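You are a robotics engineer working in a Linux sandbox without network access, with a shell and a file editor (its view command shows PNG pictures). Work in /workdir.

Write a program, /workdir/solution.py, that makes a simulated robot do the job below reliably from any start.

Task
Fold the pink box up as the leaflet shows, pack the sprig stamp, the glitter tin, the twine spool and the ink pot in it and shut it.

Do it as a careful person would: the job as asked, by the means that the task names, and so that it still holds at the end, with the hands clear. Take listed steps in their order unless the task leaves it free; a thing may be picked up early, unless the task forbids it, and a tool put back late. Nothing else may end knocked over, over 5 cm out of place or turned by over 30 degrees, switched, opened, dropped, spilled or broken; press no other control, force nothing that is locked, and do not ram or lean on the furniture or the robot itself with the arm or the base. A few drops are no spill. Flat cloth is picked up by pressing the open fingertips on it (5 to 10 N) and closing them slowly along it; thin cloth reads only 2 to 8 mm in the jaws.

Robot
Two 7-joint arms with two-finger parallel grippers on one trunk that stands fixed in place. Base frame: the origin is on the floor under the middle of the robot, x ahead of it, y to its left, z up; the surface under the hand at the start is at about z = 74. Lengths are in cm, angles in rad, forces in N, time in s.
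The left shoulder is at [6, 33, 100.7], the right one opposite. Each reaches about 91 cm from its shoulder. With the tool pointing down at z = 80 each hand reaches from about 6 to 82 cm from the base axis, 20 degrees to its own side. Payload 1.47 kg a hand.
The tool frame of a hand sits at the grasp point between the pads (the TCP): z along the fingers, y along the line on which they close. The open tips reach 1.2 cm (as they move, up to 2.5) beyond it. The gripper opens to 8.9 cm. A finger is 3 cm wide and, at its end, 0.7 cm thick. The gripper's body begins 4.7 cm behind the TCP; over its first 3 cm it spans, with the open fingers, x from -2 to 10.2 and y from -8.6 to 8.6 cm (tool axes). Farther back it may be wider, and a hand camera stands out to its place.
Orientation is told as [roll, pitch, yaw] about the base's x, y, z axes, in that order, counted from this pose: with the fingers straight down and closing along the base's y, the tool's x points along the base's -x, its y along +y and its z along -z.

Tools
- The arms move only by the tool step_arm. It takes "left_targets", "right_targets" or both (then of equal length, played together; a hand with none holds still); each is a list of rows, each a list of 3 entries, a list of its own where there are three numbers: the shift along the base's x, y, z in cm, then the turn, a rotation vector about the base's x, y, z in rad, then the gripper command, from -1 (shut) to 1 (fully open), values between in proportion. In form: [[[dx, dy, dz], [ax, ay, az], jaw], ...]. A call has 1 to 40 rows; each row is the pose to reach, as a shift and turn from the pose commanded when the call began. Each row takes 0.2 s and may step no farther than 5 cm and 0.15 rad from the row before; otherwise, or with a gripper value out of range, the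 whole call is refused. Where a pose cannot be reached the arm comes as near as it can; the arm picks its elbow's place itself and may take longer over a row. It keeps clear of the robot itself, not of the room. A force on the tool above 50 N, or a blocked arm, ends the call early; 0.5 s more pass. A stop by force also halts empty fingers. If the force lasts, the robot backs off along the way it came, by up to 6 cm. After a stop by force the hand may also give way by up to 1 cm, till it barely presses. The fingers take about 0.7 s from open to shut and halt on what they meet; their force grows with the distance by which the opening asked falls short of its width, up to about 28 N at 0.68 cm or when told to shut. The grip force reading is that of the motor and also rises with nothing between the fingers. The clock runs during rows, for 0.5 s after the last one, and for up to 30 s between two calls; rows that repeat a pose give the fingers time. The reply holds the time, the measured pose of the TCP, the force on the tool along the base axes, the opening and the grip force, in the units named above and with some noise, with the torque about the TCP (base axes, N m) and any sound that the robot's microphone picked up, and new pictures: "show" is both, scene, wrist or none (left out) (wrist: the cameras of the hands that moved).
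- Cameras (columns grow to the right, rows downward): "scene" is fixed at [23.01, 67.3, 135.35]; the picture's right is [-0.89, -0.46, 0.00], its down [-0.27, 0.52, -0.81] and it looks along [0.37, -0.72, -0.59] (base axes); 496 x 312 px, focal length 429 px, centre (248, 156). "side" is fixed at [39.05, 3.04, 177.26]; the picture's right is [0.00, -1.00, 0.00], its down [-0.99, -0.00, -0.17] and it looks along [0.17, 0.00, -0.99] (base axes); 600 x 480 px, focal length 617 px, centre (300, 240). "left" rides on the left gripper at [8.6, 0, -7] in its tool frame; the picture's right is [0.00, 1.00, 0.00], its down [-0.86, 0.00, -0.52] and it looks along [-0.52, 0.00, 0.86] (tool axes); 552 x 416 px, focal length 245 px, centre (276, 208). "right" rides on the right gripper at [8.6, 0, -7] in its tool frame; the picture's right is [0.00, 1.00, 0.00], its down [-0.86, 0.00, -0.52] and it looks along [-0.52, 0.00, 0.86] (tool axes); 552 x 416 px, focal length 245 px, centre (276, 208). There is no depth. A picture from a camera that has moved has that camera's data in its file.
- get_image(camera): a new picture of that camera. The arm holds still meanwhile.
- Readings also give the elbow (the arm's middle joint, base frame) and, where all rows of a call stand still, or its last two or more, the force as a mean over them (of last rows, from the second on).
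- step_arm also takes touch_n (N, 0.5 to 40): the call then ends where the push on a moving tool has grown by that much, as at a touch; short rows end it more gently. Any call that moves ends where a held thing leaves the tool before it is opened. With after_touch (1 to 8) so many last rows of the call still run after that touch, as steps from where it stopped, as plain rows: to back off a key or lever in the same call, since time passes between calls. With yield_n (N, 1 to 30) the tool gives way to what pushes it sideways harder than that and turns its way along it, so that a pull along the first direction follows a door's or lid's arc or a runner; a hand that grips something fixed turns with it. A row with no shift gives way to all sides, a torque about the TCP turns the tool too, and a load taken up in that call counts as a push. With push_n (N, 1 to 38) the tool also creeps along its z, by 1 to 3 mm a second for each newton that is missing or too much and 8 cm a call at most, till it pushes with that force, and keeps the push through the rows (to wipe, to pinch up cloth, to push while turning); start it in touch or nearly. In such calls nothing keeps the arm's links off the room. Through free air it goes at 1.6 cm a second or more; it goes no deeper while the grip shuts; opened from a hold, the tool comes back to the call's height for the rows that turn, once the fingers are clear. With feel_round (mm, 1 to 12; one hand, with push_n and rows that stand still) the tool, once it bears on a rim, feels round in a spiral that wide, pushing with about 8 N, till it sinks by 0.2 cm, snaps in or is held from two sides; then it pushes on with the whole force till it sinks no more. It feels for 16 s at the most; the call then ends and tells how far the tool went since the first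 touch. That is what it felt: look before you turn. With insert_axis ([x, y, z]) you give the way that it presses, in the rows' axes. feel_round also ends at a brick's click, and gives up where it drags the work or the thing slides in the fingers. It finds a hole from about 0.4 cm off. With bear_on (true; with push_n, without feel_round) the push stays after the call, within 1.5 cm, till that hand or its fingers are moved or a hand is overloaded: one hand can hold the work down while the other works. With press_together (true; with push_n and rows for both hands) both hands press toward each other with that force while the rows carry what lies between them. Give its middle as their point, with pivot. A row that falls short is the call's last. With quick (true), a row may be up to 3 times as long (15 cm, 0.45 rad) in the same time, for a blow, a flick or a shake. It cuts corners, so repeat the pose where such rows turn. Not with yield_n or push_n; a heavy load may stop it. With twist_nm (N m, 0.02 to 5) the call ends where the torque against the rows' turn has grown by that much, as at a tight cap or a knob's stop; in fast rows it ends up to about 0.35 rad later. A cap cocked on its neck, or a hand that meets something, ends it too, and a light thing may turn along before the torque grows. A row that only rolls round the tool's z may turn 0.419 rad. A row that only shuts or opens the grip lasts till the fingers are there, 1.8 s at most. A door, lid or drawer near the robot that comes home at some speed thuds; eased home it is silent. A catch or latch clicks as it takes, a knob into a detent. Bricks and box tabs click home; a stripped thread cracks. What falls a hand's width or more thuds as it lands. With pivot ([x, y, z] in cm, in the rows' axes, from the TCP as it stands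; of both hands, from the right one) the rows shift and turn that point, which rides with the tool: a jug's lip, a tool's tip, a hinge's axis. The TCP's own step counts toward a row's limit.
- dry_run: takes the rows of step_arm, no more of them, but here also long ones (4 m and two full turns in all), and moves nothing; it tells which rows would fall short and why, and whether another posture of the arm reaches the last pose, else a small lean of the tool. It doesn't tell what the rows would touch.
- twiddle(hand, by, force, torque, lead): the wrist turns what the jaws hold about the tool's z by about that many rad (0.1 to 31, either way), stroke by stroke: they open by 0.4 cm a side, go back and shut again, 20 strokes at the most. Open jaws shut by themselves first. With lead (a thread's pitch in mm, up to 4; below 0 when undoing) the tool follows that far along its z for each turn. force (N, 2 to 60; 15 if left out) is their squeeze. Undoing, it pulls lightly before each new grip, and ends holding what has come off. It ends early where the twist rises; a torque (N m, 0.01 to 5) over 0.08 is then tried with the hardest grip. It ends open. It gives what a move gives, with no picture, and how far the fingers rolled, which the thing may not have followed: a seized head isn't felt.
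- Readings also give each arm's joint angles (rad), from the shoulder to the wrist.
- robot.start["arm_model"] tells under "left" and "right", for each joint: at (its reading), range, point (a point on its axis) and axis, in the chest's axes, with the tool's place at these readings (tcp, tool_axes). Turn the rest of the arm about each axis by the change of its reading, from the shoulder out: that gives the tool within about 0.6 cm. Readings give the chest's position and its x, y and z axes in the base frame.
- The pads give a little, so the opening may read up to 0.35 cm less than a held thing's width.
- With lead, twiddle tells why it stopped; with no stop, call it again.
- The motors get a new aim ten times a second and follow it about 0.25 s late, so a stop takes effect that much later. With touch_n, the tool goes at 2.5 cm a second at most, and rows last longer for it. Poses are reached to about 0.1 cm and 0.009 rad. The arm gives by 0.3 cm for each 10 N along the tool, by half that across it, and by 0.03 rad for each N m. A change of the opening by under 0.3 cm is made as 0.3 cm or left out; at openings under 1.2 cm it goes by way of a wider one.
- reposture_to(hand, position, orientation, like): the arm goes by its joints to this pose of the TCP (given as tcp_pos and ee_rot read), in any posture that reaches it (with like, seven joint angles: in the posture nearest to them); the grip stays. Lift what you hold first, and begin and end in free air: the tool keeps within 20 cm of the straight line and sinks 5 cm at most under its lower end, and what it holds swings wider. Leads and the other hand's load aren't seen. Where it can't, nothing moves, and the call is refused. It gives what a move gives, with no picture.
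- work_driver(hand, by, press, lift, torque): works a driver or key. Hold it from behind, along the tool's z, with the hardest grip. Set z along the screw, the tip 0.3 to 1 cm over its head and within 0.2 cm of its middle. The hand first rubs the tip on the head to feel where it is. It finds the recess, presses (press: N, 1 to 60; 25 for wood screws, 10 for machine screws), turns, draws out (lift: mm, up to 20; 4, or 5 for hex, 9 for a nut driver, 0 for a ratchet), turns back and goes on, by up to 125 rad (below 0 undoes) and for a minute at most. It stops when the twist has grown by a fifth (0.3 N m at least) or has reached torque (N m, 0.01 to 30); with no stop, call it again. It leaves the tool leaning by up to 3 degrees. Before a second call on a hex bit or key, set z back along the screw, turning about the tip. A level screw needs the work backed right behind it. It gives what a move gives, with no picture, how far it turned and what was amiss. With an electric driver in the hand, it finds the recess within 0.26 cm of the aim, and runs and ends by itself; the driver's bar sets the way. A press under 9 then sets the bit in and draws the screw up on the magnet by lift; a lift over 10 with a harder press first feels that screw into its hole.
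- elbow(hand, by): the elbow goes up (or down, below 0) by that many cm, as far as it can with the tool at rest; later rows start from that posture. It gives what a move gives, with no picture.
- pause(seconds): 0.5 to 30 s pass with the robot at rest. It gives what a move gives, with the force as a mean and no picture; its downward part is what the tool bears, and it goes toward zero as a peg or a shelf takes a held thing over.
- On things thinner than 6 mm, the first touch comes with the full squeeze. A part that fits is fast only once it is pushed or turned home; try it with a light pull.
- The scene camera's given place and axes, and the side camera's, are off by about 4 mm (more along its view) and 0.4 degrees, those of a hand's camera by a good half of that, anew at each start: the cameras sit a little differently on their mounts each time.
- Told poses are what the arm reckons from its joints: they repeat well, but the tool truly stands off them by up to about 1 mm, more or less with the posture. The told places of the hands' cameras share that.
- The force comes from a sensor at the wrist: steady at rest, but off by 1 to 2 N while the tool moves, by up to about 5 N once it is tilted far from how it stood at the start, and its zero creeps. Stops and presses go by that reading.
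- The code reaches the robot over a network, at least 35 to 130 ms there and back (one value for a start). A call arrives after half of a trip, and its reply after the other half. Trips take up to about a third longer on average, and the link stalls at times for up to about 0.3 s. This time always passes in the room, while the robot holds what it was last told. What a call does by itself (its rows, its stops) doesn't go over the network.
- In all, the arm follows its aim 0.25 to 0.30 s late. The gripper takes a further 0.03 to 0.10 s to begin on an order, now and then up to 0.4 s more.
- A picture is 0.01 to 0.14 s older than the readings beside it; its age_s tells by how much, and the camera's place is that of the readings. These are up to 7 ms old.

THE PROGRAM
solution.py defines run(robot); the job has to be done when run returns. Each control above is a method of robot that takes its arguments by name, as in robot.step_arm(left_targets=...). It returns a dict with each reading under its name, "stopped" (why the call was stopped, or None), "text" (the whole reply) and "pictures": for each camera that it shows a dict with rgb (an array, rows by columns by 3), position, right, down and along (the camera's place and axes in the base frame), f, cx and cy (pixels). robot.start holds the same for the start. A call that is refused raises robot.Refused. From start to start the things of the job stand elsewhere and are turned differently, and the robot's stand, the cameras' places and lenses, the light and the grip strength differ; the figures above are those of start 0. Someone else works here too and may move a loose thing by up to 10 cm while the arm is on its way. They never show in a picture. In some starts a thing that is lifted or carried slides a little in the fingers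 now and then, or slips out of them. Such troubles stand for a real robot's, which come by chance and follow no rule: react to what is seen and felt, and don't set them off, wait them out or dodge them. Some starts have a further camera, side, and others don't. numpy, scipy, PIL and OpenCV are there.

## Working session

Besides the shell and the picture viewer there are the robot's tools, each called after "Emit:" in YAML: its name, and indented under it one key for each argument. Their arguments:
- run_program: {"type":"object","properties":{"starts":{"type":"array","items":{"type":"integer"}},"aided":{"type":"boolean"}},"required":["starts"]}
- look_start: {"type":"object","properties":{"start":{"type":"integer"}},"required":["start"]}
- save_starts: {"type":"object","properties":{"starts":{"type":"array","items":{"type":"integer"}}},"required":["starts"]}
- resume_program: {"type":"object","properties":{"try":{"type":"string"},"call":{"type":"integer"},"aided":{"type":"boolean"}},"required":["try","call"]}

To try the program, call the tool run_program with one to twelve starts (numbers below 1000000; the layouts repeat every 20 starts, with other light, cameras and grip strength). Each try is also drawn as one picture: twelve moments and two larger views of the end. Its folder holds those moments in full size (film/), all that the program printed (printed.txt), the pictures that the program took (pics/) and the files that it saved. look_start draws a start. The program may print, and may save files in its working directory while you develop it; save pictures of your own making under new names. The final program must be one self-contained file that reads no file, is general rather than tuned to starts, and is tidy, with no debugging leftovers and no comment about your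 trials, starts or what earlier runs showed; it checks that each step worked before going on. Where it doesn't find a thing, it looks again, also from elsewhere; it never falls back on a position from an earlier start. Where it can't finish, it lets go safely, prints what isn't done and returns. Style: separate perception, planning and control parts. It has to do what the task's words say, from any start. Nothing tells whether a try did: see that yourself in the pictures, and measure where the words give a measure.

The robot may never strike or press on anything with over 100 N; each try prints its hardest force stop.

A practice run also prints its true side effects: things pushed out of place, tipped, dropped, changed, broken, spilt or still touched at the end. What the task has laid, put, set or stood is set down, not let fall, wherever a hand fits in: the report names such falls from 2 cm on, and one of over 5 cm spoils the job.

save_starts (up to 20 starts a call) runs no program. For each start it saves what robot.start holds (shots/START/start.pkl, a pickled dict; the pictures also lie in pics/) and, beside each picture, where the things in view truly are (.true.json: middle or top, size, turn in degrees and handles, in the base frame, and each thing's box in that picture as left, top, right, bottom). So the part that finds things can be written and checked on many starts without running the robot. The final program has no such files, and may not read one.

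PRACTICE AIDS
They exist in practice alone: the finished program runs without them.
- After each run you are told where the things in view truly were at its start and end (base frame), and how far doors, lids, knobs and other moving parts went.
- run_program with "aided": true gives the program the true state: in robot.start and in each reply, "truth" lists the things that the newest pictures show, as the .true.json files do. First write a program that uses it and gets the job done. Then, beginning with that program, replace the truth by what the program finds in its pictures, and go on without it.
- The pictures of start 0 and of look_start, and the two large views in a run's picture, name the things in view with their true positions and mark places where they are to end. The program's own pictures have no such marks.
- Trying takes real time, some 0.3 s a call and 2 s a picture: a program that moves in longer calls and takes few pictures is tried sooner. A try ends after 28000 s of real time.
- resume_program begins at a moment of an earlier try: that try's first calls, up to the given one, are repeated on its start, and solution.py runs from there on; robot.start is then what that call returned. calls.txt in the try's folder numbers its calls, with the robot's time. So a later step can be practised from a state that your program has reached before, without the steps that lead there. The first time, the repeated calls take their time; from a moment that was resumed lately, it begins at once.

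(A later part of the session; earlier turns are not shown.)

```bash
            self.arms.move(hand, [shifted(pose, UP * (TABLE_Z + 2.2 - pose.position[2]))], touch=3)
            self.arms.move(hand, [self.arms.aim[hand]._replace(opening=self.arms.pose(hand).opening + 1)] * 3)
'''
s=s.replace("gate, slot = box.to_world((u, -14, 0) if front else (-16, min(v, 0), 0)), box.to_world((u, v, CARD))","gate = box.to_world((u, -14, 0) if front else (-16, min(v, 0), 0))")
open(p,'w').write(s)
E
cat > src/h_job.py <<'E'


class Folder:
    """The steps of the leaflet. Each looks at the box first, so that it can be taken up again."""
    CHAIN_STATES = [dict(zip(FRONT_CHAIN, map(float, angles))) for angles in (
        (0, 0, 0), (8, 1, 0), (18, 3, 0), (29, 5, 1), (42, 10, 5), (50, 25, 15), (50, 40, 30), (51, 48, 48),
        (62, 56, 56), (75, 68, 68), (90, 72, 107), (90, 90, 90))]

    def __init__(self, bench, carrier):
        self.bench, self.arms, self.carrier = bench, bench.arms, carrier

    @property
    def box(self):
        return self.bench.box

    def square_up(self, *choices, place=work_place):
        """Surveys the table, clears the work zone, and slides the box to its place unless it lies there."""
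        bench = self.bench
        for slack in (1.0, 1.0, 1.5, 2.0):
            bench.survey(*choices)
            goal = place(self.box, bench.room)
            if not bench.packed and place is work_place:
                self.carrier.clear_for(goal)
            if all(abs(goal[name] - self.box[name]) < limit * slack
                   for name, limit in (('x', 0.8), ('y', 2.0), ('yaw', 2.5))):
                return
            if self.box['front wall'] > 80:
                self.slide_tray(goal)
            else:
                self.slide_blank(goal)
            bench.box = goal
        raise Setback('the box does not follow the fingers')

    def slide_blank(self, goal):
        bench = self.bench
        spots = {bench.front_hand: (-2.0, TO_LID), bench.lid_hand: (19.0, TO_FRONT)}
        for hand, spot in spots.items():
            bench.travel(hand, dragging(self.box, goal, *spot)[0])
        bench.look(bench.front_hand, drift=1.0)
        self.arms.move_both({hand: dragging(self.box, goal, *spot) for hand, spot in spots.items()})
        self.arms.move_both({hand: easing_off(self.arms.pose(hand), 8) for hand in HANDS})

    def grip_front_wall(self):
        bench, hand = self.bench, self.bench.front_hand
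        bench.travel(hand, on_front_wall(self.box, 4, 12))
        bench.look(hand)
        self.arms.move(hand, [on_front_wall(self.box, opening, z) for opening, z in (
            (3, 8), (3, 6), (3, 4), (3, 1.8), (1.6, 1.8), (1.6, 1.8))] + [on_front_wall(self.box, 0.25)] * 4)
        if not 0.6 < self.arms.pose(hand).opening < 1.5:
            raise Setback('the fingers did not close on the front wall')

    def free_front_wall(self):
        self.arms.move(self.bench.front_hand, [on_front_wall(self.box, 3)] * 3 + [on_front_wall(self.box, 3, 9)])

    def slide_tray(self, goal):
        self.grip_front_wall()
        self.arms.move(self.bench.front_hand,
                       dwell([on_front_wall(stage, 0.25) for stage in slide_stages(self.box, goal)]))
        self.bench.box = goal
        self.free_front_wall()

    def prepare(self):
        self.square_up()
        self.bench.calibrate()

    def hold_base(self, hand, v, force):
        how = {'lean': 35, 'toward': TO_FRONT if v > 0 else TO_LID}
        self.bench.travel(hand, tool(self.box, (0, v, 8), **how))
        self.bench.look(hand)
        self.arms.move(hand, pressing(self.box, (0, v), CARD, force, **how))
        self.check_push(hand, force)

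    def check_push(self, hand, force):
        if self.arms.strain(hand)[2] < 0.45 * force:
            raise Setback(f'the {hand} hand found nothing to press on')

    def lift_edge(self, hand, leaf, top, attempt, curl=0.0):
        self.arms.glide({hand: leaf.beside(9.0, 4.0)})
        self.arms.move(hand, leaf.landing())
        floor = self.arms.pose(hand).position[2] - leaf.pad(0, 0).position[2]
        self.arms.move(hand, leaf.lifting(np.clip(floor, -0.15, 0.2), top, 0.4 + 0.15 * attempt, curl))

    def overfold(self, hand, leaf, angle, seconds):
        """Card springs back to about six tenths of the angle at which it was held."""
        self.arms.move(hand, leaf.beside(9.0) + leaf.folding(angle))
        if seconds:
            self.arms.wait(seconds)
        self.arms.move(hand, leaf.leaving(angle))

    def fold_ears(self):
        bench = self.bench
        self.square_up(*(sweep(f'{side} {end} ear') for side in SIDES for end in ('front', 'back')))
        for end, worker, holder, v in (('front', bench.front_hand, bench.lid_hand, 7),
                                       ('back', bench.lid_hand, bench.front_hand, -7)):
            self.hold_base(holder, v, 20)
            for side in SIDES:
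                self.fold_ear(worker, side, end)
            bench.travel(worker, tool(self.box, (0, -3 * v, 14), opening=OPEN))
            bench.let_up(holder)
            bench.travel(holder, tool(self.box, (0, 3 * v, 14), opening=OPEN))

    def fold_ear(self, hand, side, end):
        name, angle = f'{side} {end} ear', 152.0
        for attempt in range(5):
            self.bench.travel(hand, ear_leaf(self.box, side, end).viewpoint())
            self.bench.look(hand, sweep(name))
            if self.box[name] > 82 - 2 * attempt:
                return
            leaf = ear_leaf(self.box, side, end)
            if self.box[name] < 15:
                self.lift_edge(hand, leaf, 35, attempt)
                self.arms.move(hand, leaf.beside(3.0, 0.4))
            elif self.box[name] > 70:
                angle = min(angle + 8, 166)
            self.overfold(hand, leaf, angle, 12)
            self.bench.expect({name: 90.0})
        raise Setback(f'the {name} does not stand')

    def raise_side(self, name):
        bench, hand = self.bench, self.bench.front_hand
        bench.travel(hand, Side(self.box, name).viewpoint())
        bench.look(hand, sweep(name + ' side', 88))
        side = Side(self.box, name)
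        self.arms.move(hand, side.raising())
        bench.expect({name + ' side': 90.0})
        return side

    def hold_sides_up(self):
        """The sides spring back, so the lid hand ends up pressing on both back ears."""
        bench, arms, front, back = self.bench, self.arms, self.bench.front_hand, self.bench.lid_hand
        self.hold_base(back, 6, 25)
        if self.box['far side'] < 40:
            side = self.raise_side('far')
            arms.wait(8)
            arms.move(front, side.leaving())
            bench.expect({'far side': 53.0})
        self.raise_side('near')
        bench.let_up(back, 8)
        bench.travel(back, tool(self.box, (0, 20, 14), opening=OPEN))
        bench.travel(back, tool(self.box, (0, 20, 14), camera=TO_LID, opening=OPEN))
        bench.travel(back, on_back_ears(self.box, 12, 8))
        bench.look(back, sweep('near side', 96), sweep('far side', 88))
        if self.box['near side'] < 78 or self.box['far side'] < 35:
            raise Setback('a side did not come up')
        arms.move(back, taking_near_side(self.box))
        self.check_push(back, 10)
        bench.let_up(front)
        self.raise_side('far')
        arms.move(back, taking_both_sides(self.box))
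        bench.let_up(front)

    def close_tray(self):
        sides = [sweep(name + ' side', 96) for name in SIDES]
        self.square_up(*sides, self.CHAIN_STATES)
        if not self.rolled_in():
            self.hold_sides_up()
            self.roll_front_wall(sides)
            self.bench.let_up(self.bench.lid_hand, 8)
            self.bench.travel(self.bench.lid_hand, tool(self.box, (0, 25, 14), camera=TO_LID, opening=OPEN))
        self.lock_tabs(sides)

    def rolled_in(self):
        return self.box['front wall'] > 78 and self.box['wall top'] + self.box['inner wall'] > 150

    def roll_front_wall(self, sides):
        bench, arms, hand = self.bench, self.arms, self.bench.front_hand
        for attempt in range(8):
            bench.travel(hand, FrontWall(self.box).viewpoint())
            bench.look(hand, *sides, self.CHAIN_STATES)
            if min(self.box[name + ' side'] for name in SIDES) < 78:
                raise Setback('a side has got away')
            if self.rolled_in():
                return
            wall = FrontWall(self.box)
            if self.box['front wall'] < 17:
                self.lift_edge(hand, wall.leaf, 40, attempt % 3, curl=0.7)
                arms.wait(1)
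                arms.move(hand, wall.coaxing_up())
                arms.wait(4)
                arms.move(hand, wall.coaxing_off())
                bench.expect(self.CHAIN_STATES[3])
            elif self.box['wall top'] + self.box['inner wall'] < 65:
                arms.move(hand, wall.rolling())
                arms.wait(10)
                arms.move(hand, wall.rolling_off())
                bench.expect(self.CHAIN_STATES[7])
            else:
                arms.move(hand, wall.pinching())
                self.free_front_wall()
                bench.expect(self.CHAIN_STATES[10])
        raise Setback('the inner wall does not go in')

    def lock_tabs(self, sides):
        """Presses on the wall top until both tabs have clicked into their slots."""
        bench, hand = self.bench, self.bench.front_hand
        for u, force in ((0, 30), (-4.6, 32), (4.6, 32)):
            self.arms.move(hand, [self.arms.aim[hand]._replace(opening=0.0)])
            bench.travel(hand, tool(self.box, (u, -7.5, 10)))
            bench.look(hand, *sides, self.CHAIN_STATES)
            if not self.rolled_in():
                break
            self.arms.move(hand, dwell(pressing(self.box, (u, -7.5), WALL_TOP, force), 4))
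            bench.let_up(hand)
            if self.arms.sounds.count('click') >= 2:
                bench.expect({**self.CHAIN_STATES[-1], 'near side': 90.0, 'far side': 90.0})
                return
        raise Setback('the tabs have not clicked')

    def float_lid(self):
        """Rocking the tray toward the lid sets the back crease a little, so that the lid floats."""
        bench, hand = self.bench, self.bench.front_hand
        for top in (38, 42, 46, None):
            if self.box['back wall'] > 6:
                return
            if top is None:
                raise Setback('the lid does not float')
            self.grip_front_wall()
            rocks = list(np.linspace(0, top, 11))
            self.arms.move(hand, dwell([on_front_wall(self.box, 0.25, rock=rock) for rock in rocks]))
            self.arms.wait(4)
            self.arms.move(hand, dwell([on_front_wall(self.box, 0.25, rock=rock) for rock in reversed(rocks)]))
            self.free_front_wall()
            bench.expect({'back wall': 9.0})
            bench.survey(sweep('back wall', 24))

    def fold_lid_leaves(self):
        targets = {'near wing': (161.0, 12, 88), 'far wing': (161.0, 12, 88), 'flap': (94.0, 0, 36)}
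        self.square_up(sweep('back wall', 24), *map(sweep, targets))
        self.float_lid()
        for name, target in targets.items():
            self.fold_lid_leaf(name, *target)

    def fold_lid_leaf(self, name, angle, seconds, enough):
        """One hand gets under the leaf; the other presses the lid flat, which pries the leaf up."""
        bench, arms, front, back = self.bench, self.arms, self.bench.front_hand, self.bench.lid_hand
        bench.travel(front, tool(self.box, (0, 18, 6), 35))
        floating, flat = self.box['back wall'], self.box[name] < 18
        if flat:
            bench.travel(back, prying(self.box, name)[0][0])
            bench.look(back, sweep('back wall', 24))
            arms.move(back, dwell(prying(self.box, name)[0], 1))
        arms.move(front, pressing(self.box, (0, 18), CARD, 25, gaps=(3.5, 2.5, 1.8, 1.2, 0.7, 0.3), lean=35))
        bench.expect({'back wall': 0.0, 'base': floating})
        try:
            self.check_push(front, 25)
            if flat:
                _, up, out = prying(self.box, name)
                arms.move(back, dwell(up, 12))
                arms.move(back, out)
                bench.expect({name: 31.0})
            for attempt in range(4):
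                bench.travel(back, lid_leaf(self.box, name).viewpoint())
                bench.look(back, sweep(name), sweep('base', 24))
                if self.box[name] > enough - attempt:
                    break
                if self.box[name] < 15 or attempt == 3:
                    raise Setback(f'the {name} does not come up')
                self.overfold(back, lid_leaf(self.box, name), angle + 3 * attempt, seconds)
                bench.expect({name: 0.58 * angle if seconds else 45.0})
        finally:
            bench.expect({'back wall': floating, 'base': 0.0})
        bench.let_up(front, 5)

    def raise_back_wall(self):
        bench, arms, hand = self.bench, self.arms, self.bench.lid_hand
        self.square_up(sweep('back wall', 88), place=packing_place)
        for _ in range(3):
            if self.box['back wall'] > 40:
                return
            self.grip_front_wall()
            bench.travel(hand, wedge(self.box, (0, 34, 9)))
            arms.move(hand, [wedge(self.box, (0, v, 0.9)) for v in (34, 26.4)]
                      + dwell([under_lid(self.box, angle) for angle in range(6, 97, 5)]))
            arms.wait(12)
            arms.move(hand, [under_lid(self.box, angle) for angle in range(85, 40, -8)] + [under_lid(self.box, 44, 22)])
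            self.free_front_wall()
            bench.expect({'back wall': 50.0})
            bench.survey(sweep('back wall', 88))
        raise Setback('the back wall does not stay up')


class Closer:
    """Shuts the lid: one hand guides the back wall and the lid, the other tucks the flap in."""

    def __init__(self, bench, folder):
        self.bench, self.arms, self.folder = bench, bench.arms, folder
        self.tuck = 98.0
        self.states = [{'back wall': float(back), 'lid': float(lid)}
                       for back in range(32, 97, 8) for lid in range(0, 97, 8)]

    def is_shut(self):
        box = self.bench.box
        return box['back wall'] > 80 and abs(box['back wall'] + box['lid'] - 180) < 5

    def shut(self):
        bench = self.bench
        self.folder.square_up(self.states, sweep('flap'), place=packing_place)
        if not self.is_shut():
            self.bring_lid_over()
            self.tuck_flap()
            self.press_home()
            self.arms.wait(5)
            bench.survey(self.states, sweep('flap'))
        if not self.is_shut():
            self.tuck += 3
            raise Setback('the lid has not stayed shut')

    def bring_lid_over(self):
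        bench, arms, front, back = self.bench, self.arms, self.bench.front_hand, self.bench.lid_hand
        bench.travel(front, tool(bench.box, (0, -8, 11), 42))
        bench.look(front, self.states)
        plan = Closing(bench.box)
        arms.move(front, pressing(bench.box, (0, -7.2), WALL_TOP + HALF, 26, lean=42))
        self.folder.check_push(front, 26)
        bench.travel(back, plan.behind_lid(32, 0, 22))
        if bench.box['lid'] < 20:
            path = [plan.behind_lid(angle, 0) for angle in (32, *range(35, 91, 5))]
            path += dwell([plan.behind_lid(90, angle) for angle in range(5, 31, 5)]) + [plan.cap(48, 1.4)]
        else:
            path = [plan.behind_lid(32, 0)] + [shifted(plan.cap(50, gap), -min(gap / 4, 1) * UP)
                                               for gap in np.arange(12, 1, -1.0)]
        arms.move(back, dwell(path + [plan.cap(43, 0.8)]))
        held = arms.pose(front)._replace(opening=0.0)
        arms.move(front, [held] + [plan.guard(v, z) for v, z in (
            (-7.2, 5.4), (-7.2, 5.7), (-8.6, 5.6), (-9.3, 4.2), (-9.3, 2.7))])
        arms.move(back, dwell([plan.cap(slope) for slope in (35, 30, 25, 21, 19)]))
        arms.move(front, dwell([plan.guard(v, 2.7) for v in (-9.0, -8.7, -8.5)]))
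        arms.move(front, [plan.guard(-11, 2.7), plan.on_flap(19, 35, 8), plan.on_flap(19, 0, 6)])
        bench.expect({'back wall': 90.0, 'lid': 71.0})

    def tuck_flap(self):
        bench, front, back = self.bench, self.bench.front_hand, self.bench.lid_hand
        bench.look(front, sweep('lid', 88, 48), sweep('flap'), drift=0.1)
        if abs(bench.box['back wall'] + bench.box['lid'] - 161) > 9:
            raise Setback('the lid has not come down')
        plan = Closing(bench.box)
        stages = [(19, flap, 25) for flap in (15, 30, 38, 45, 52, 60, 68, 76, 84, 90, 94, self.tuck, self.tuck)]
        stages += [(17, self.tuck, 28), (15, self.tuck, 31), (13, self.tuck - 1, 34), (11, self.tuck - 2, 34)]
        forces = [np.interp(flap, (45, 100), (0, 8)) + (slope < 19) for slope, flap, _ in stages]
        self.arms.move_both({
            front: dwell([plan.on_flap(slope, flap, lean=lean, force=force)
                          for (slope, flap, lean), force in zip(stages, forces)]),
            back: dwell([plan.cap(slope, force=0.8 * force) for (slope, _, _), force in zip(stages, forces)])})
        pose = self.arms.aim[front]
        self.arms.move_both({front: [shifted(pose, bench.box.axes @ shift) for shift in (
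            (0, -1.5, 0.2), (0, -4, 0.5), (0, -8, 4))], back: [plan.cap(11)] * 3})
        bench.expect({'back wall': 87.0, 'lid': 83.0, 'flap': 90.0})

    def press_home(self):
        bench, arms, back = self.bench, self.arms, self.bench.lid_hand
        bench.look(bench.front_hand, sweep('lid', 88, 48), sweep('flap'), drift=0.1)
        plan = Closing(bench.box)
        arms.move(back, dwell([plan.cap(slope) for slope in (9, 7, 5, 3, 1.5, 0, -1.5)]))
        arms.wait(8)
        pose = arms.aim[back]
        arms.move(back, [shifted(pose, bench.box.axes @ shift) for shift in ((0, 0.5, 0.3), (0, 0.5, 0.3), (0, 1, 10))])
        bench.expect({'back wall': 88.0, 'lid': 92.0})


# ======================================================================================
# The job
# ======================================================================================

class Job:
    def __init__(self, robot):
        self.setbacks = (Setback, robot.Refused)
        self.bench = Bench(robot)
        self.carrier = Carrier(self.bench)
        self.folder = Folder(self.bench, self.carrier)
        self.closer = Closer(self.bench, self.folder)

    def steps(self):
        """Each step with the number of attempts that it gets."""
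        return [('lay the blank square', self.folder.prepare, 8),
                ('fold the ears up', self.folder.fold_ears, 4),
                ('raise the sides and roll the front wall in', self.folder.close_tray, 4),
                ('fold the wings and the flap up', self.folder.fold_lid_leaves, 5),
                ('raise the back wall', self.folder.raise_back_wall, 4),
                ('pack the items', self.carrier.pack, 10),
                ('shut the lid', self.closer.shut, 4)]

    def withdraw(self):
        """Lets go of everything and draws each low hand back along its fingers."""
        arms = self.bench.arms
        for _ in range(2):
            try:
                self.carrier.let_go()
                paths = {}
                for hand in HANDS:
                    pose = arms.pose(hand)
                    if 0.3 < pose.opening < 3:
                        pose = pose._replace(opening=3.0)
                    back = -pose.rotation[:, 2] * 9 * (pose.position[2] < TABLE_Z + 25)
                    paths[hand] = [pose] * 3 + [shifted(pose, back * share) for share in (0.1, 0.4, 0.7, 1)]
                arms.move_both(paths)
                self.bench.rest(*HANDS)
                return
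            except self.setbacks as trouble:
                print(f'While drawing back: {trouble}')

    def attempt(self, title, step, attempts):
        for _ in range(attempts):
            try:
                step()
                return True
            except self.setbacks as trouble:
                print(f'Could not {title} yet: {trouble}')
                self.withdraw()
        return False

    def run(self):
        steps = self.steps()
        for index, step in enumerate(steps):
            if not self.attempt(*step):
                print('Not done: ' + '; '.join(title for title, _, _ in steps[index:]))
                return
        print('The box is folded, packed and shut.')


def run(robot):
    Job(robot).run()
E
python3 - <<'E'
s=open('/workdir/dev/harness.py').read()
s=s.replace("def look(self, hands, creases=None, *a, **k):\n","def look(self, hands, *a, **k):\n        creases = [n for o in a for n in o[0]]\n").replace("olook(self, hands, creases, *a, **k)","olook(self, hands, *a, **k)").replace('{"".join(h[0] for h in hands)}','{"F" if hands == self.front_hand else "L"}')
s=s.replace("def survey(self, creases=None, *a, **k):\n","def survey(self, *a, **k):\n        creases = [n for o in a for n in o[0]]\n").replace("osurvey(self, creases, *a, **k)","osurvey(self, *a, **k)")
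s=s.replace("print(f'  survey v{spy.k} box {self.box.origin[:2]} {self.box[\"yaw\"]:.1f}', compare(spy, self.box, creases or ()), *map(e, self.items)); return r","print(f'  survey v{spy.k} box {self.box.origin[:2].round(1)} {self.box[\"yaw\"]:.1f}', compare(spy, self.box, creases or ()), *(map(e, self.items) if spy.step in (0, 5) else ())); return r")
s=s.replace("print(f'== {i} {title}","spy.step = i; print(f'== {i} {title}")
s=s.replace("aim={h: tuple(p)","packed=b.packed, sounds=b.arms.sounds, aim={h: tuple(p)").replace("    b.arms.aim = {h","    b.packed = S['packed']; b.arms.sounds = S['sounds']; b.arms.aim = {h")
s=s.replace("                if i > DEV.get('last', 99): raise SystemExit\n                if not","                if not").replace("                spy.step = i;","                spy.tries += 1\n                if i > DEV.get('last', 99) or spy.tries > i - first + 1 + DEV.get('retries', 99): raise SystemExit\n                spy.step = i;")
s=s.replace("s.k = 0; s.t = 0","s.k = 0; s.t = 0; s.tries = 0")
# quiet output: full log to file, short to stdout
s=s.replace("class Spy:","_log = open('log.txt', 'a'); _print = print\ndef print(*a, **k):\n    _print(*a, **k, file=_log, flush=True)\n    if DEV.get('loud') or not str(a[0]).startswith(('  ', '==')): _print(*a, **k)\nclass Spy:")
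open('/workdir/dev/harness.py','w').write(s)
E
cat > dev/lg.sh <<'E'
#!/bin/bash
# lg.sh [run] : logs of a run (default last)
cd /workdir; r=${1:-$(ls runs | tail -1 | cut -c1-3)}; for d in runs/${r}_*; do echo "#### $d"; cut -c1-${2:-210} $d/log.txt; done
E
chmod +x dev/lg.sh; dev/build.sh "dict(retries=1)"; python3 -m pyflakes solution.py 2>/dev/null | head
```

```text
2034 solution.py
```

```bash
cd /workdir; ls; ls runs | tail -5; wc -l src/*
```

```text
__pycache__
dev
pics
runs
shots
solution.py
src
start0
v
047_start1
048_start1
049_start1
050_start16
050_start7
  235 src/a_geometry.py
  384 src/b_perception.py
  178 src/c_planning.py
  335 src/d_folding.py
  136 src/e_control.py
  109 src/f_bench.py
  132 src/g_items.py
  421 src/h_job.py
 1930 total
```

```bash
cd /workdir; cat src/a_geometry.py src/c_planning.py
```

```text
"""Folds the pink mailer box, packs the four craft items in it and shuts it.

Parts: geometry, perception, planning, control and the job itself.
Lengths are in cm, forces in N and angles in degrees. The box frame has its origin on the table
under the middle of the base, u across the blank (away from the robot), v toward the lid and z up.
"""
import re
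from collections import namedtuple

import cv2
import numpy as np
from scipy.spatial import cKDTree
from scipy.spatial.transform import Rotation

# ======================================================================================
# Geometry
# ======================================================================================

TABLE_Z = 74.0
TABLE_DEPTH = 59.0
CARD = 0.3
HALF = CARD / 2
OPEN = 8.89
HANDS = {'left': 1, 'right': -1}
SIDES = {'near': -1, 'far': 1}
TOOL_DOWN = np.diag([-1.0, 1.0, -1.0])

Pose = namedtuple('Pose', 'position rotation opening load', defaults=[None])
Panel = namedtuple('Panel', 'parent hinge outward outline')
Shape = namedtuple('Shape', 'width length height round')

ITEMS = {
    'sprig stamp': Shape(4.0, 5.5, 2.2, False),
    'glitter tin': Shape(4.3, 4.3, 2.0, True),
    'twine spool': Shape(3.4, 3.4, 2.0, True),
    'ink pot': Shape(3.6, 3.6, 2.1, True),
}


def vec(*values):
    return np.array(values, float)


def sin(angle):
    return np.sin(np.radians(angle))


def cos(angle):
    return np.cos(np.radians(angle))


def unit(v):
    return np.asarray(v, float) / np.linalg.norm(v)


def wrap(angle, period=360.0):
    return (angle + period / 2) % period - period / 2


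def spin(rotvec):
    return Rotation.from_rotvec(rotvec).as_matrix()


def about_z(angle):
    return np.array([[cos(angle), -sin(angle), 0], [sin(angle), cos(angle), 0], [0, 0, 1]])


def turn_between(start, end):
    return Rotation.from_matrix(end @ start.T).as_rotvec()


def tip_reach(opening):
    """How far the finger tips stand beyond the TCP: the finger links swing on an arc."""
    return np.sqrt(5.5 ** 2 - (opening / 2 - 0.9) ** 2) - 3.004


def block(xs, ys, zs, pitch=2.0):
    """A grid of points that fills a cuboid."""
    axes = [np.linspace(lo, hi, int(abs(hi - lo) / pitch) + 2) for lo, hi in (xs, ys, zs)]
    return np.stack(np.meshgrid(*axes), -1).reshape(-1, 3)


def footprint(shape, yaw):
    """Points round an item's foot; yaw is that of its long side."""
    if shape.round:
        ring = [(cos(a), sin(a), 0) for a in range(0, 360, 20)]
    else:
        ring = [(a, b, 0) for a in (-1, 0, 1) for b in (-1, 0, 1)]
    return np.array(ring) * (shape.length / 2, shape.width / 2, 0) @ about_z(yaw).T


def finger_parts(opening):
    """Convex point clouds of the fingers and their knuckles, in the tool frame."""
    tip, pad = tip_reach(opening), opening / 2
    parts = []
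    for s in (-1, 1):
        parts.append(np.vstack([block((-1.6, 1.6), (s * pad, s * (pad + 0.7)), (tip - 0.9, tip)),
                                block((-1.6, 1.6), (s * pad, s * (pad + 1.4)), (tip - 4.6, tip - 0.9))]))
        parts.append(np.vstack([block((-1.9, 1.9), (s * pad, s * (pad + 2.0)), (tip - 6.0, tip - 4.6)),
                                block((-1.9, 1.9), (s * pad, s * (pad + 4.2)), (tip - 9.5, tip - 6.0))]))
    return parts


HAND_BODY = [block((-3.8, 3.8), (-6.0, 6.0), (-17.0, -7.0)),
             block((2.0, 10.2), (-3.0, 3.0), (-11.0, -4.7)),
             block((-5.5, 5.0), (-5.0, 5.0), (-32.0, -11.0), 3.0)]


def hand_parts(pose):
    """Convex point clouds of a hand at a pose, in the base frame; the fingers come first."""
    return [part @ pose.rotation.T + pose.position for part in finger_parts(pose.opening) + HAND_BODY]


def _blank():
    def mirrored(half):
        return half + [(-u, v) for u, v in reversed(half)]

    panels = {
        'base': Panel(None, (0, 8.17), (0, -1), mirrored([(8.65, 8.17), (8.65, -8.15)])),
        'front wall': Panel('base', (0, -8.15), (0, -1), mirrored([(8.7, -8.15), (8.7, -12.65)])),
        'wall top': Panel('front wall', (0, -12.65), (0, -1), mirrored([(8.3, -12.65), (8.3, -13.33)])),
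        'inner wall': Panel('wall top', (0, -13.33), (0, -1), mirrored(
            [(8.3, -13.33), (7.9, -17.5), (6.3, -17.5), (6.3, -17.8), (3.0, -17.8), (3.0, -17.5)])),
        'back wall': Panel(None, (0, 8.17), (0, 1), mirrored([(8.6, 8.17), (8.6, 12.67)])),
        'lid': Panel('back wall', (0, 12.67), (0, 1), mirrored([(8.2, 12.67), (8.2, 27.97)])),
        'flap': Panel('lid', (0, 27.97), (0, 1), mirrored([(7.6, 27.97), (6.5, 31.6)])),
    }
    for name, s in SIDES.items():
        def sided(points):
            return [(s * u, v) for u, v in points]

        side = name + ' side'
        panels[side] = Panel('base', (s * 8.65, 0), (s, 0), sided(
            [(8.65, -7.82), (13.1, -7.82), (13.1, 7.82), (8.65, 7.82)]))
        panels[name + ' front ear'] = Panel(side, (0, -7.82), (0, -1), sided(
            [(8.95, -7.82), (12.95, -7.82), (12.95, -11.7), (12.0, -13.5), (8.95, -13.5)]))
        panels[name + ' back ear'] = Panel(side, (0, 7.82), (0, 1), sided(
            [(8.95, 7.82), (12.95, 7.82), (12.95, 11.2), (12.0, 13.0), (8.95, 13.0)]))
        panels[name + ' wing'] = Panel('lid', (s * 8.2, 0), (s, 0), sided(
            [(8.2, 13.3), (9.5, 13.6), (10.5, 14.8), (11.2, 15.8), (11.85, 17.2), (11.85, 25.8), (8.2, 27.2)]))
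    return {name: Panel(p.parent, vec(*p.hinge, HALF), vec(*p.outward, 0),
                        np.array([(u, v, HALF) for u, v in p.outline])) for name, p in panels.items()}


PANELS = _blank()
UP = vec(0, 0, 1)


class Box:
    """Where the box lies (x, y, and yaw of its v axis) and the angle of the crease of each panel.

    The base counts as a panel that can tip up about its back crease.
    """

    def __init__(self, values, handed=None):
        self.values = {**dict.fromkeys(PANELS, 0.0), **values}
        yaw = self.values['yaw']
        self.handed = handed or (1 if sin(yaw) > 0 else -1)
        self.origin = vec(self.values['x'], self.values['y'], TABLE_Z)
        self.axes = np.stack([self.handed * vec(sin(yaw), -cos(yaw), 0), vec(cos(yaw), sin(yaw), 0), UP], 1)

    def __getitem__(self, name):
        return self.values[name]

    def having(self, values):
        return Box({**self.values, **values}, self.handed)

    def to_world(self, points):
        return np.asarray(points, float) @ self.axes.T + self.origin

    def to_box(self, points):
        return (np.asarray(points, float) - self.origin) @ self.axes

    def placements(self):
        """For each panel, the matrix and shift that carry flat-blank points into the base frame."""
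        placed = {None: (self.axes, self.origin)}
        for name, panel in PANELS.items():
            matrix, shift = placed[panel.parent]
            angle = self.values[name]
            if angle:
                o = panel.outward
                fold = (np.eye(3) + (cos(angle) - 1) * (np.outer(o, o) + np.outer(UP, UP))
                        + sin(angle) * (np.outer(UP, o) - np.outer(o, UP)))
                matrix, shift = matrix @ fold, shift + matrix @ (panel.hinge - fold @ panel.hinge)
            placed[name] = matrix, shift
        return placed

    def outlines(self, eye=None):
        """The outline of each panel in the base frame; with an eye, that of the face turned to it."""
        placed, result = self.placements(), {}
        for name, panel in PANELS.items():
            matrix, shift = placed[name]
            result[name] = panel.outline @ matrix.T + shift
            if eye is not None:
                result[name] += matrix[:, 2] * HALF * np.sign((eye - result[name][0]) @ matrix[:, 2])
        return result


class Leaflet:
    """The standing leaflet: the middle of its bottom edge and its yaw. It leans back."""
    WIDTH, SLOPE, LEAN = 42.4, 30.4, 30.0

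    def __init__(self, x, y, yaw):
        self.origin, self.axes = vec(x, y, TABLE_Z), about_z(yaw)

    def on_board(self, points):
        """Base-frame places of (across, up the slope) points."""
        across, up = np.asarray(points, float).T
        return np.stack([up * sin(self.LEAN), across, up * cos(self.LEAN)], 1) @ self.axes.T + self.origin

    def board(self, margin=0.0):
        a, h = self.WIDTH / 2 + margin, self.SLOPE + margin
        return self.on_board([(-a, -margin), (a, -margin), (a, h), (-a, h)])

    def distance(self, points):
        """How far each point stays outside the leaflet and the room behind it."""
        depth, across, z = ((np.atleast_2d(points) - self.origin) @ self.axes).T
        return np.max([z * sin(self.LEAN) - depth * cos(self.LEAN), np.abs(across) - self.WIDTH / 2,
                       z - self.SLOPE * cos(self.LEAN)], 0)


class Room(namedtuple('Room', 'edge right left leaflet')):
    """The x of the table's near edge, the y of its two ends, and the leaflet. A wall stands behind."""

    def on_table(self, point, margin=0.0):
        return (self.edge + margin < point[0] < self.edge + TABLE_DEPTH - margin
                and self.right + margin < point[1] < self.left - margin)

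    def distance(self, points):
        return np.minimum(self.leaflet.distance(points), self.edge + TABLE_DEPTH - np.atleast_2d(points)[:, 0])

    def backdrop(self):
        """The upright faces behind the work, as polygons."""
        wall = [(self.edge + TABLE_DEPTH, y, TABLE_Z + z) for y, z in ((-200, 0), (200, 0), (200, 99), (-200, 99))]
        return [self.leaflet.board(1.0), np.array(wall)]


# ======================================================================================
# Planning: travel and the items
# ======================================================================================

Grasp = namedtuple('Grasp', 'yaw tilt width')


def heading(rotation, hand):
    """The tool's turn about the vertical, counted within the range of that hand's wrist."""
    _, _, z, w = Rotation.from_matrix(rotation @ TOOL_DOWN).as_quat()
    return HANDS[hand] * ((HANDS[hand] * np.degrees(2 * np.arctan2(z, w)) + 50) % 360 - 50)


def orientation(yaw, pitch=0.0):
    return about_z(yaw) @ spin((0, np.radians(pitch), 0)) @ TOOL_DOWN


def between(hand, start, end):
    """A straight way to a pose that turns the wrist the way round that it can go."""
    yaws = [heading(pose.rotation, hand) for pose in (start, end)]
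    leans = [turn_between(TOOL_DOWN, about_z(-yaw) @ pose.rotation) for yaw, pose in zip(yaws, (start, end))]
    count = 1 + int(max(abs(yaws[1] - yaws[0]) / 7.5, np.linalg.norm(end.position - start.position) / 3.5))
    return [Pose(start.position + (end.position - start.position) * t,
                 about_z(yaws[0] + (yaws[1] - yaws[0]) * t) @ spin(leans[0] + (leans[1] - leans[0]) * t) @ TOOL_DOWN,
                 end.opening) for t in np.arange(1, count + 1) / count]


def through(hand, poses):
    return [pose for start, end in zip(poses, poses[1:]) for pose in between(hand, start, end)]


def shifted(pose, shift):
    return pose._replace(position=pose.position + shift, load=None)


def at_height(pose, height):
    """The pose raised, where it is lower, to a height above the table."""
    return shifted(pose, UP * max(0.0, TABLE_Z + height - pose.position[2]))


def rest_pose(hand):
    """Out of the way, with the camera over the table's near edge and a view of that half of it."""
    return Pose(vec(40, 27 * HANDS[hand], TABLE_Z + 36), orientation(0, 8), OPEN)


class Obstacles:
    """What a hand has to keep clear of."""

    def __init__(self, room, box, items=()):
        self.room = room
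        shares = np.linspace(0, 1, 12)[:, None, None]
        clouds = []
        for outline in box.outlines().values():
            rim = (outline + (np.roll(outline, -1, 0) - outline) * shares).reshape(-1, 3)
            clouds += [outline.mean(0) + (rim - outline.mean(0)) * k for k in (1.0, 0.75, 0.5, 0.25)]
        for item in items:
            shape = ITEMS[item.name]
            clouds += [item.position + footprint(shape, item.yaw) + UP * shape.height * k for k in (0.5, 1.0)]
        points = np.vstack(clouds)
        self.tree = cKDTree(np.vstack([points[points[:, 2] > TABLE_Z + 0.5], np.zeros((1, 3))]))

    def clearance(self, poses):
        points = np.vstack([part for pose in poses for part in hand_parts(pose)])
        return min(self.room.distance(points).min(), self.tree.query(points, distance_upper_bound=5.0)[0].min())

    def clearest(self, ways, enough=2.0):
        """The first of the ways that is clear enough, or else the clearest."""
        clearances = []
        for way in ways:
            clearances.append(self.clearance(way))
            if clearances[-1] >= enough:
                break
        return ways[int(np.argmax(clearances))]


def travel_path(hand, start, goal, obstacles):
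    """Up, across and down to a pose, as low as is clear; where need be, in front of the leaflet."""
    front = obstacles.room.leaflet.origin[0] - 12
    ways = []
    for height in (12, 18, 26):
        top, over = at_height(start, height), at_height(goal, height)
        for detour in ([], [shifted(pose, vec(min(0.0, front - pose.position[0]), 0, 0)) for pose in (top, over)]):
            ways.append(through(hand, [top] + detour + [over]))
    way = obstacles.clearest(ways)
    lift = [at_height(start, way[0].position[2] - TABLE_Z)] if start.position[2] < TABLE_Z + 11 else []
    return lift + way + between(hand, way[-1], goal)


def grasp_pose(grasp, place, slack=0.0, height=0.0):
    """The hand round an item whose foot is at a place, the lowest finger corner just off the surface."""
    rotation = orientation(grasp.yaw, grasp.tilt)
    along = rotation[:, 2]
    tip = place + along * (1, 1, 0) + UP * (0.35 + 1.55 * abs(sin(grasp.tilt)) + height)
    return Pose(tip - along * tip_reach(grasp.width), rotation, float(np.clip(grasp.width + slack, 0, OPEN)))


def grasp_choices(hand, item, shoulder, obstacles):
    """Grasps that keep clear, the upright ones first. A tilt leans the hand back toward its shoulder."""
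    shape = ITEMS[item.name]
    bearing = np.degrees(np.arctan2(*(item.position - shoulder)[1::-1]))
    if shape.round:
        turns = [(bearing + 15 * k, shape.width) for k in range(24)]
    else:
        turns = [(item.yaw + 90 * k, shape.length if k % 2 else shape.width) for k in range(4)]
    choices = []
    for yaw, width in turns:
        facing = cos(yaw - bearing)
        twist = HANDS[hand] * (heading(orientation(yaw), hand) - bearing)
        for tilt in (0, 10, 20, 30, 40, 50) if abs(facing) > 0.7 else (0,):
            grasp = Grasp(yaw, -tilt * np.sign(facing), width)
            pose = grasp_pose(grasp, item.position, 2.4)
            if np.vstack(hand_parts(pose)[4:])[:, 2].min() > TABLE_Z + 1.5:
                room = min(obstacles.clearance([pose, shifted(pose, 6 * UP)]), 2.0)
                if room > 0.5:
                    cost = tilt + 8 * (2 - room) + abs(twist - 35) / 30 + 20 * (width > shape.width)
                    choices.append((cost, grasp))
    return [grasp for _, grasp in sorted(choices)]


def carry_path(hand, start, goal, obstacles):
    """A level way for a held item: straight, or along a lane nearer to the robot."""
    room = obstacles.room
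    ways = [between(hand, start, goal)]
    for lane in (room.leaflet.origin[0] - 11, min(goal.position[0], start.position[0]), room.edge + 4):
        first, second = (shifted(pose, vec(min(0.0, lane - pose.position[0]), 0, 0)) for pose in (start, goal))
        for rotation in (start.rotation, goal.rotation, TOOL_DOWN):
            ways.append(through(hand, [start, first, first._replace(rotation=rotation),
                                       second._replace(rotation=rotation), second, goal]))
    return obstacles.clearest(ways, 1.5)


BLANK_MIDDLE = 6.9
WORK_ZONE = [(-19, 19, -19, 39), (-11, 11, -22, 0), (-6, 6, -26, 45)]


def work_place(box, room):
    """The box square to the table, the blank midway between the hands and the near edge and the leaflet."""
    side = np.sign(sin(box['yaw']))
    strip = room.leaflet.origin[0] - room.edge
    return box.having({'x': room.edge + np.clip(0.47 * strip, 14.2, 16.5), 'y': -side * BLANK_MIDDLE,
                       'yaw': box['yaw'] + wrap(90 * side - box['yaw'])})


def slide_stages(box, goal):
    """The box on its way to a place: it turns about the blank's middle first, then it shifts."""
    middle = box.to_world((0, BLANK_MIDDLE, 0))
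    turned = []
    for yaw in np.linspace(box['yaw'], goal['yaw'], 2 + int(abs(goal['yaw'] - box['yaw']) / 4))[1:]:
        x, y, _ = middle - BLANK_MIDDLE * vec(cos(yaw), sin(yaw), 0)
        turned.append(box.having({'x': x, 'y': y, 'yaw': yaw}))
    start = turned[-1].origin
    count = 2 + int(np.linalg.norm(goal.origin - start) / 1.2)
    return turned + [goal.having({'x': x, 'y': y}) for x, y, _ in np.linspace(start, goal.origin, count)[1:]]


def room_to_spare(points, box, goal):
    """How far points on the table are from all that the blank sweeps and the hands need at its place."""
    def outside(local, u0, u1, v0, v1):
        u, v = local[..., 0], local[..., 1]
        return np.hypot(np.maximum(0, np.maximum(u0 - u, u - u1)), np.maximum(0, np.maximum(v0 - v, v - v1)))

    gaps = [outside(goal.to_box(points), *zone) for zone in WORK_ZONE]
    gaps += [outside(stage.to_box(points), *zone) for stage in [box] + slide_stages(box, goal)
             for zone in ((-13.6, 13.6, -14, 27.5), (-9, 9, -18.3, 32))]
    return np.min(gaps, 0)


def parking_places(hand, item, others, room, box, goal):
    """Free places on a hand's side of the table that it reaches upright, the best first."""
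    places = block((room.edge + 6, 66), HANDS[hand] * vec(15, 52), (TABLE_Z, TABLE_Z), 1.5)
    places = places[[room.on_table(place, 4.0) for place in places]]
    spare = np.minimum(room_to_spare(places, box, goal), room.distance(places) - 4)
    for other in others:
        spare = np.minimum(spare, np.linalg.norm(places - other.position, axis=1) - 5)
    cost = np.linalg.norm(places - item.position, axis=1) + 20 * np.maximum(0, 5 - spare)
    return places[np.argsort(cost)][spare[np.argsort(cost)] > 3]
```

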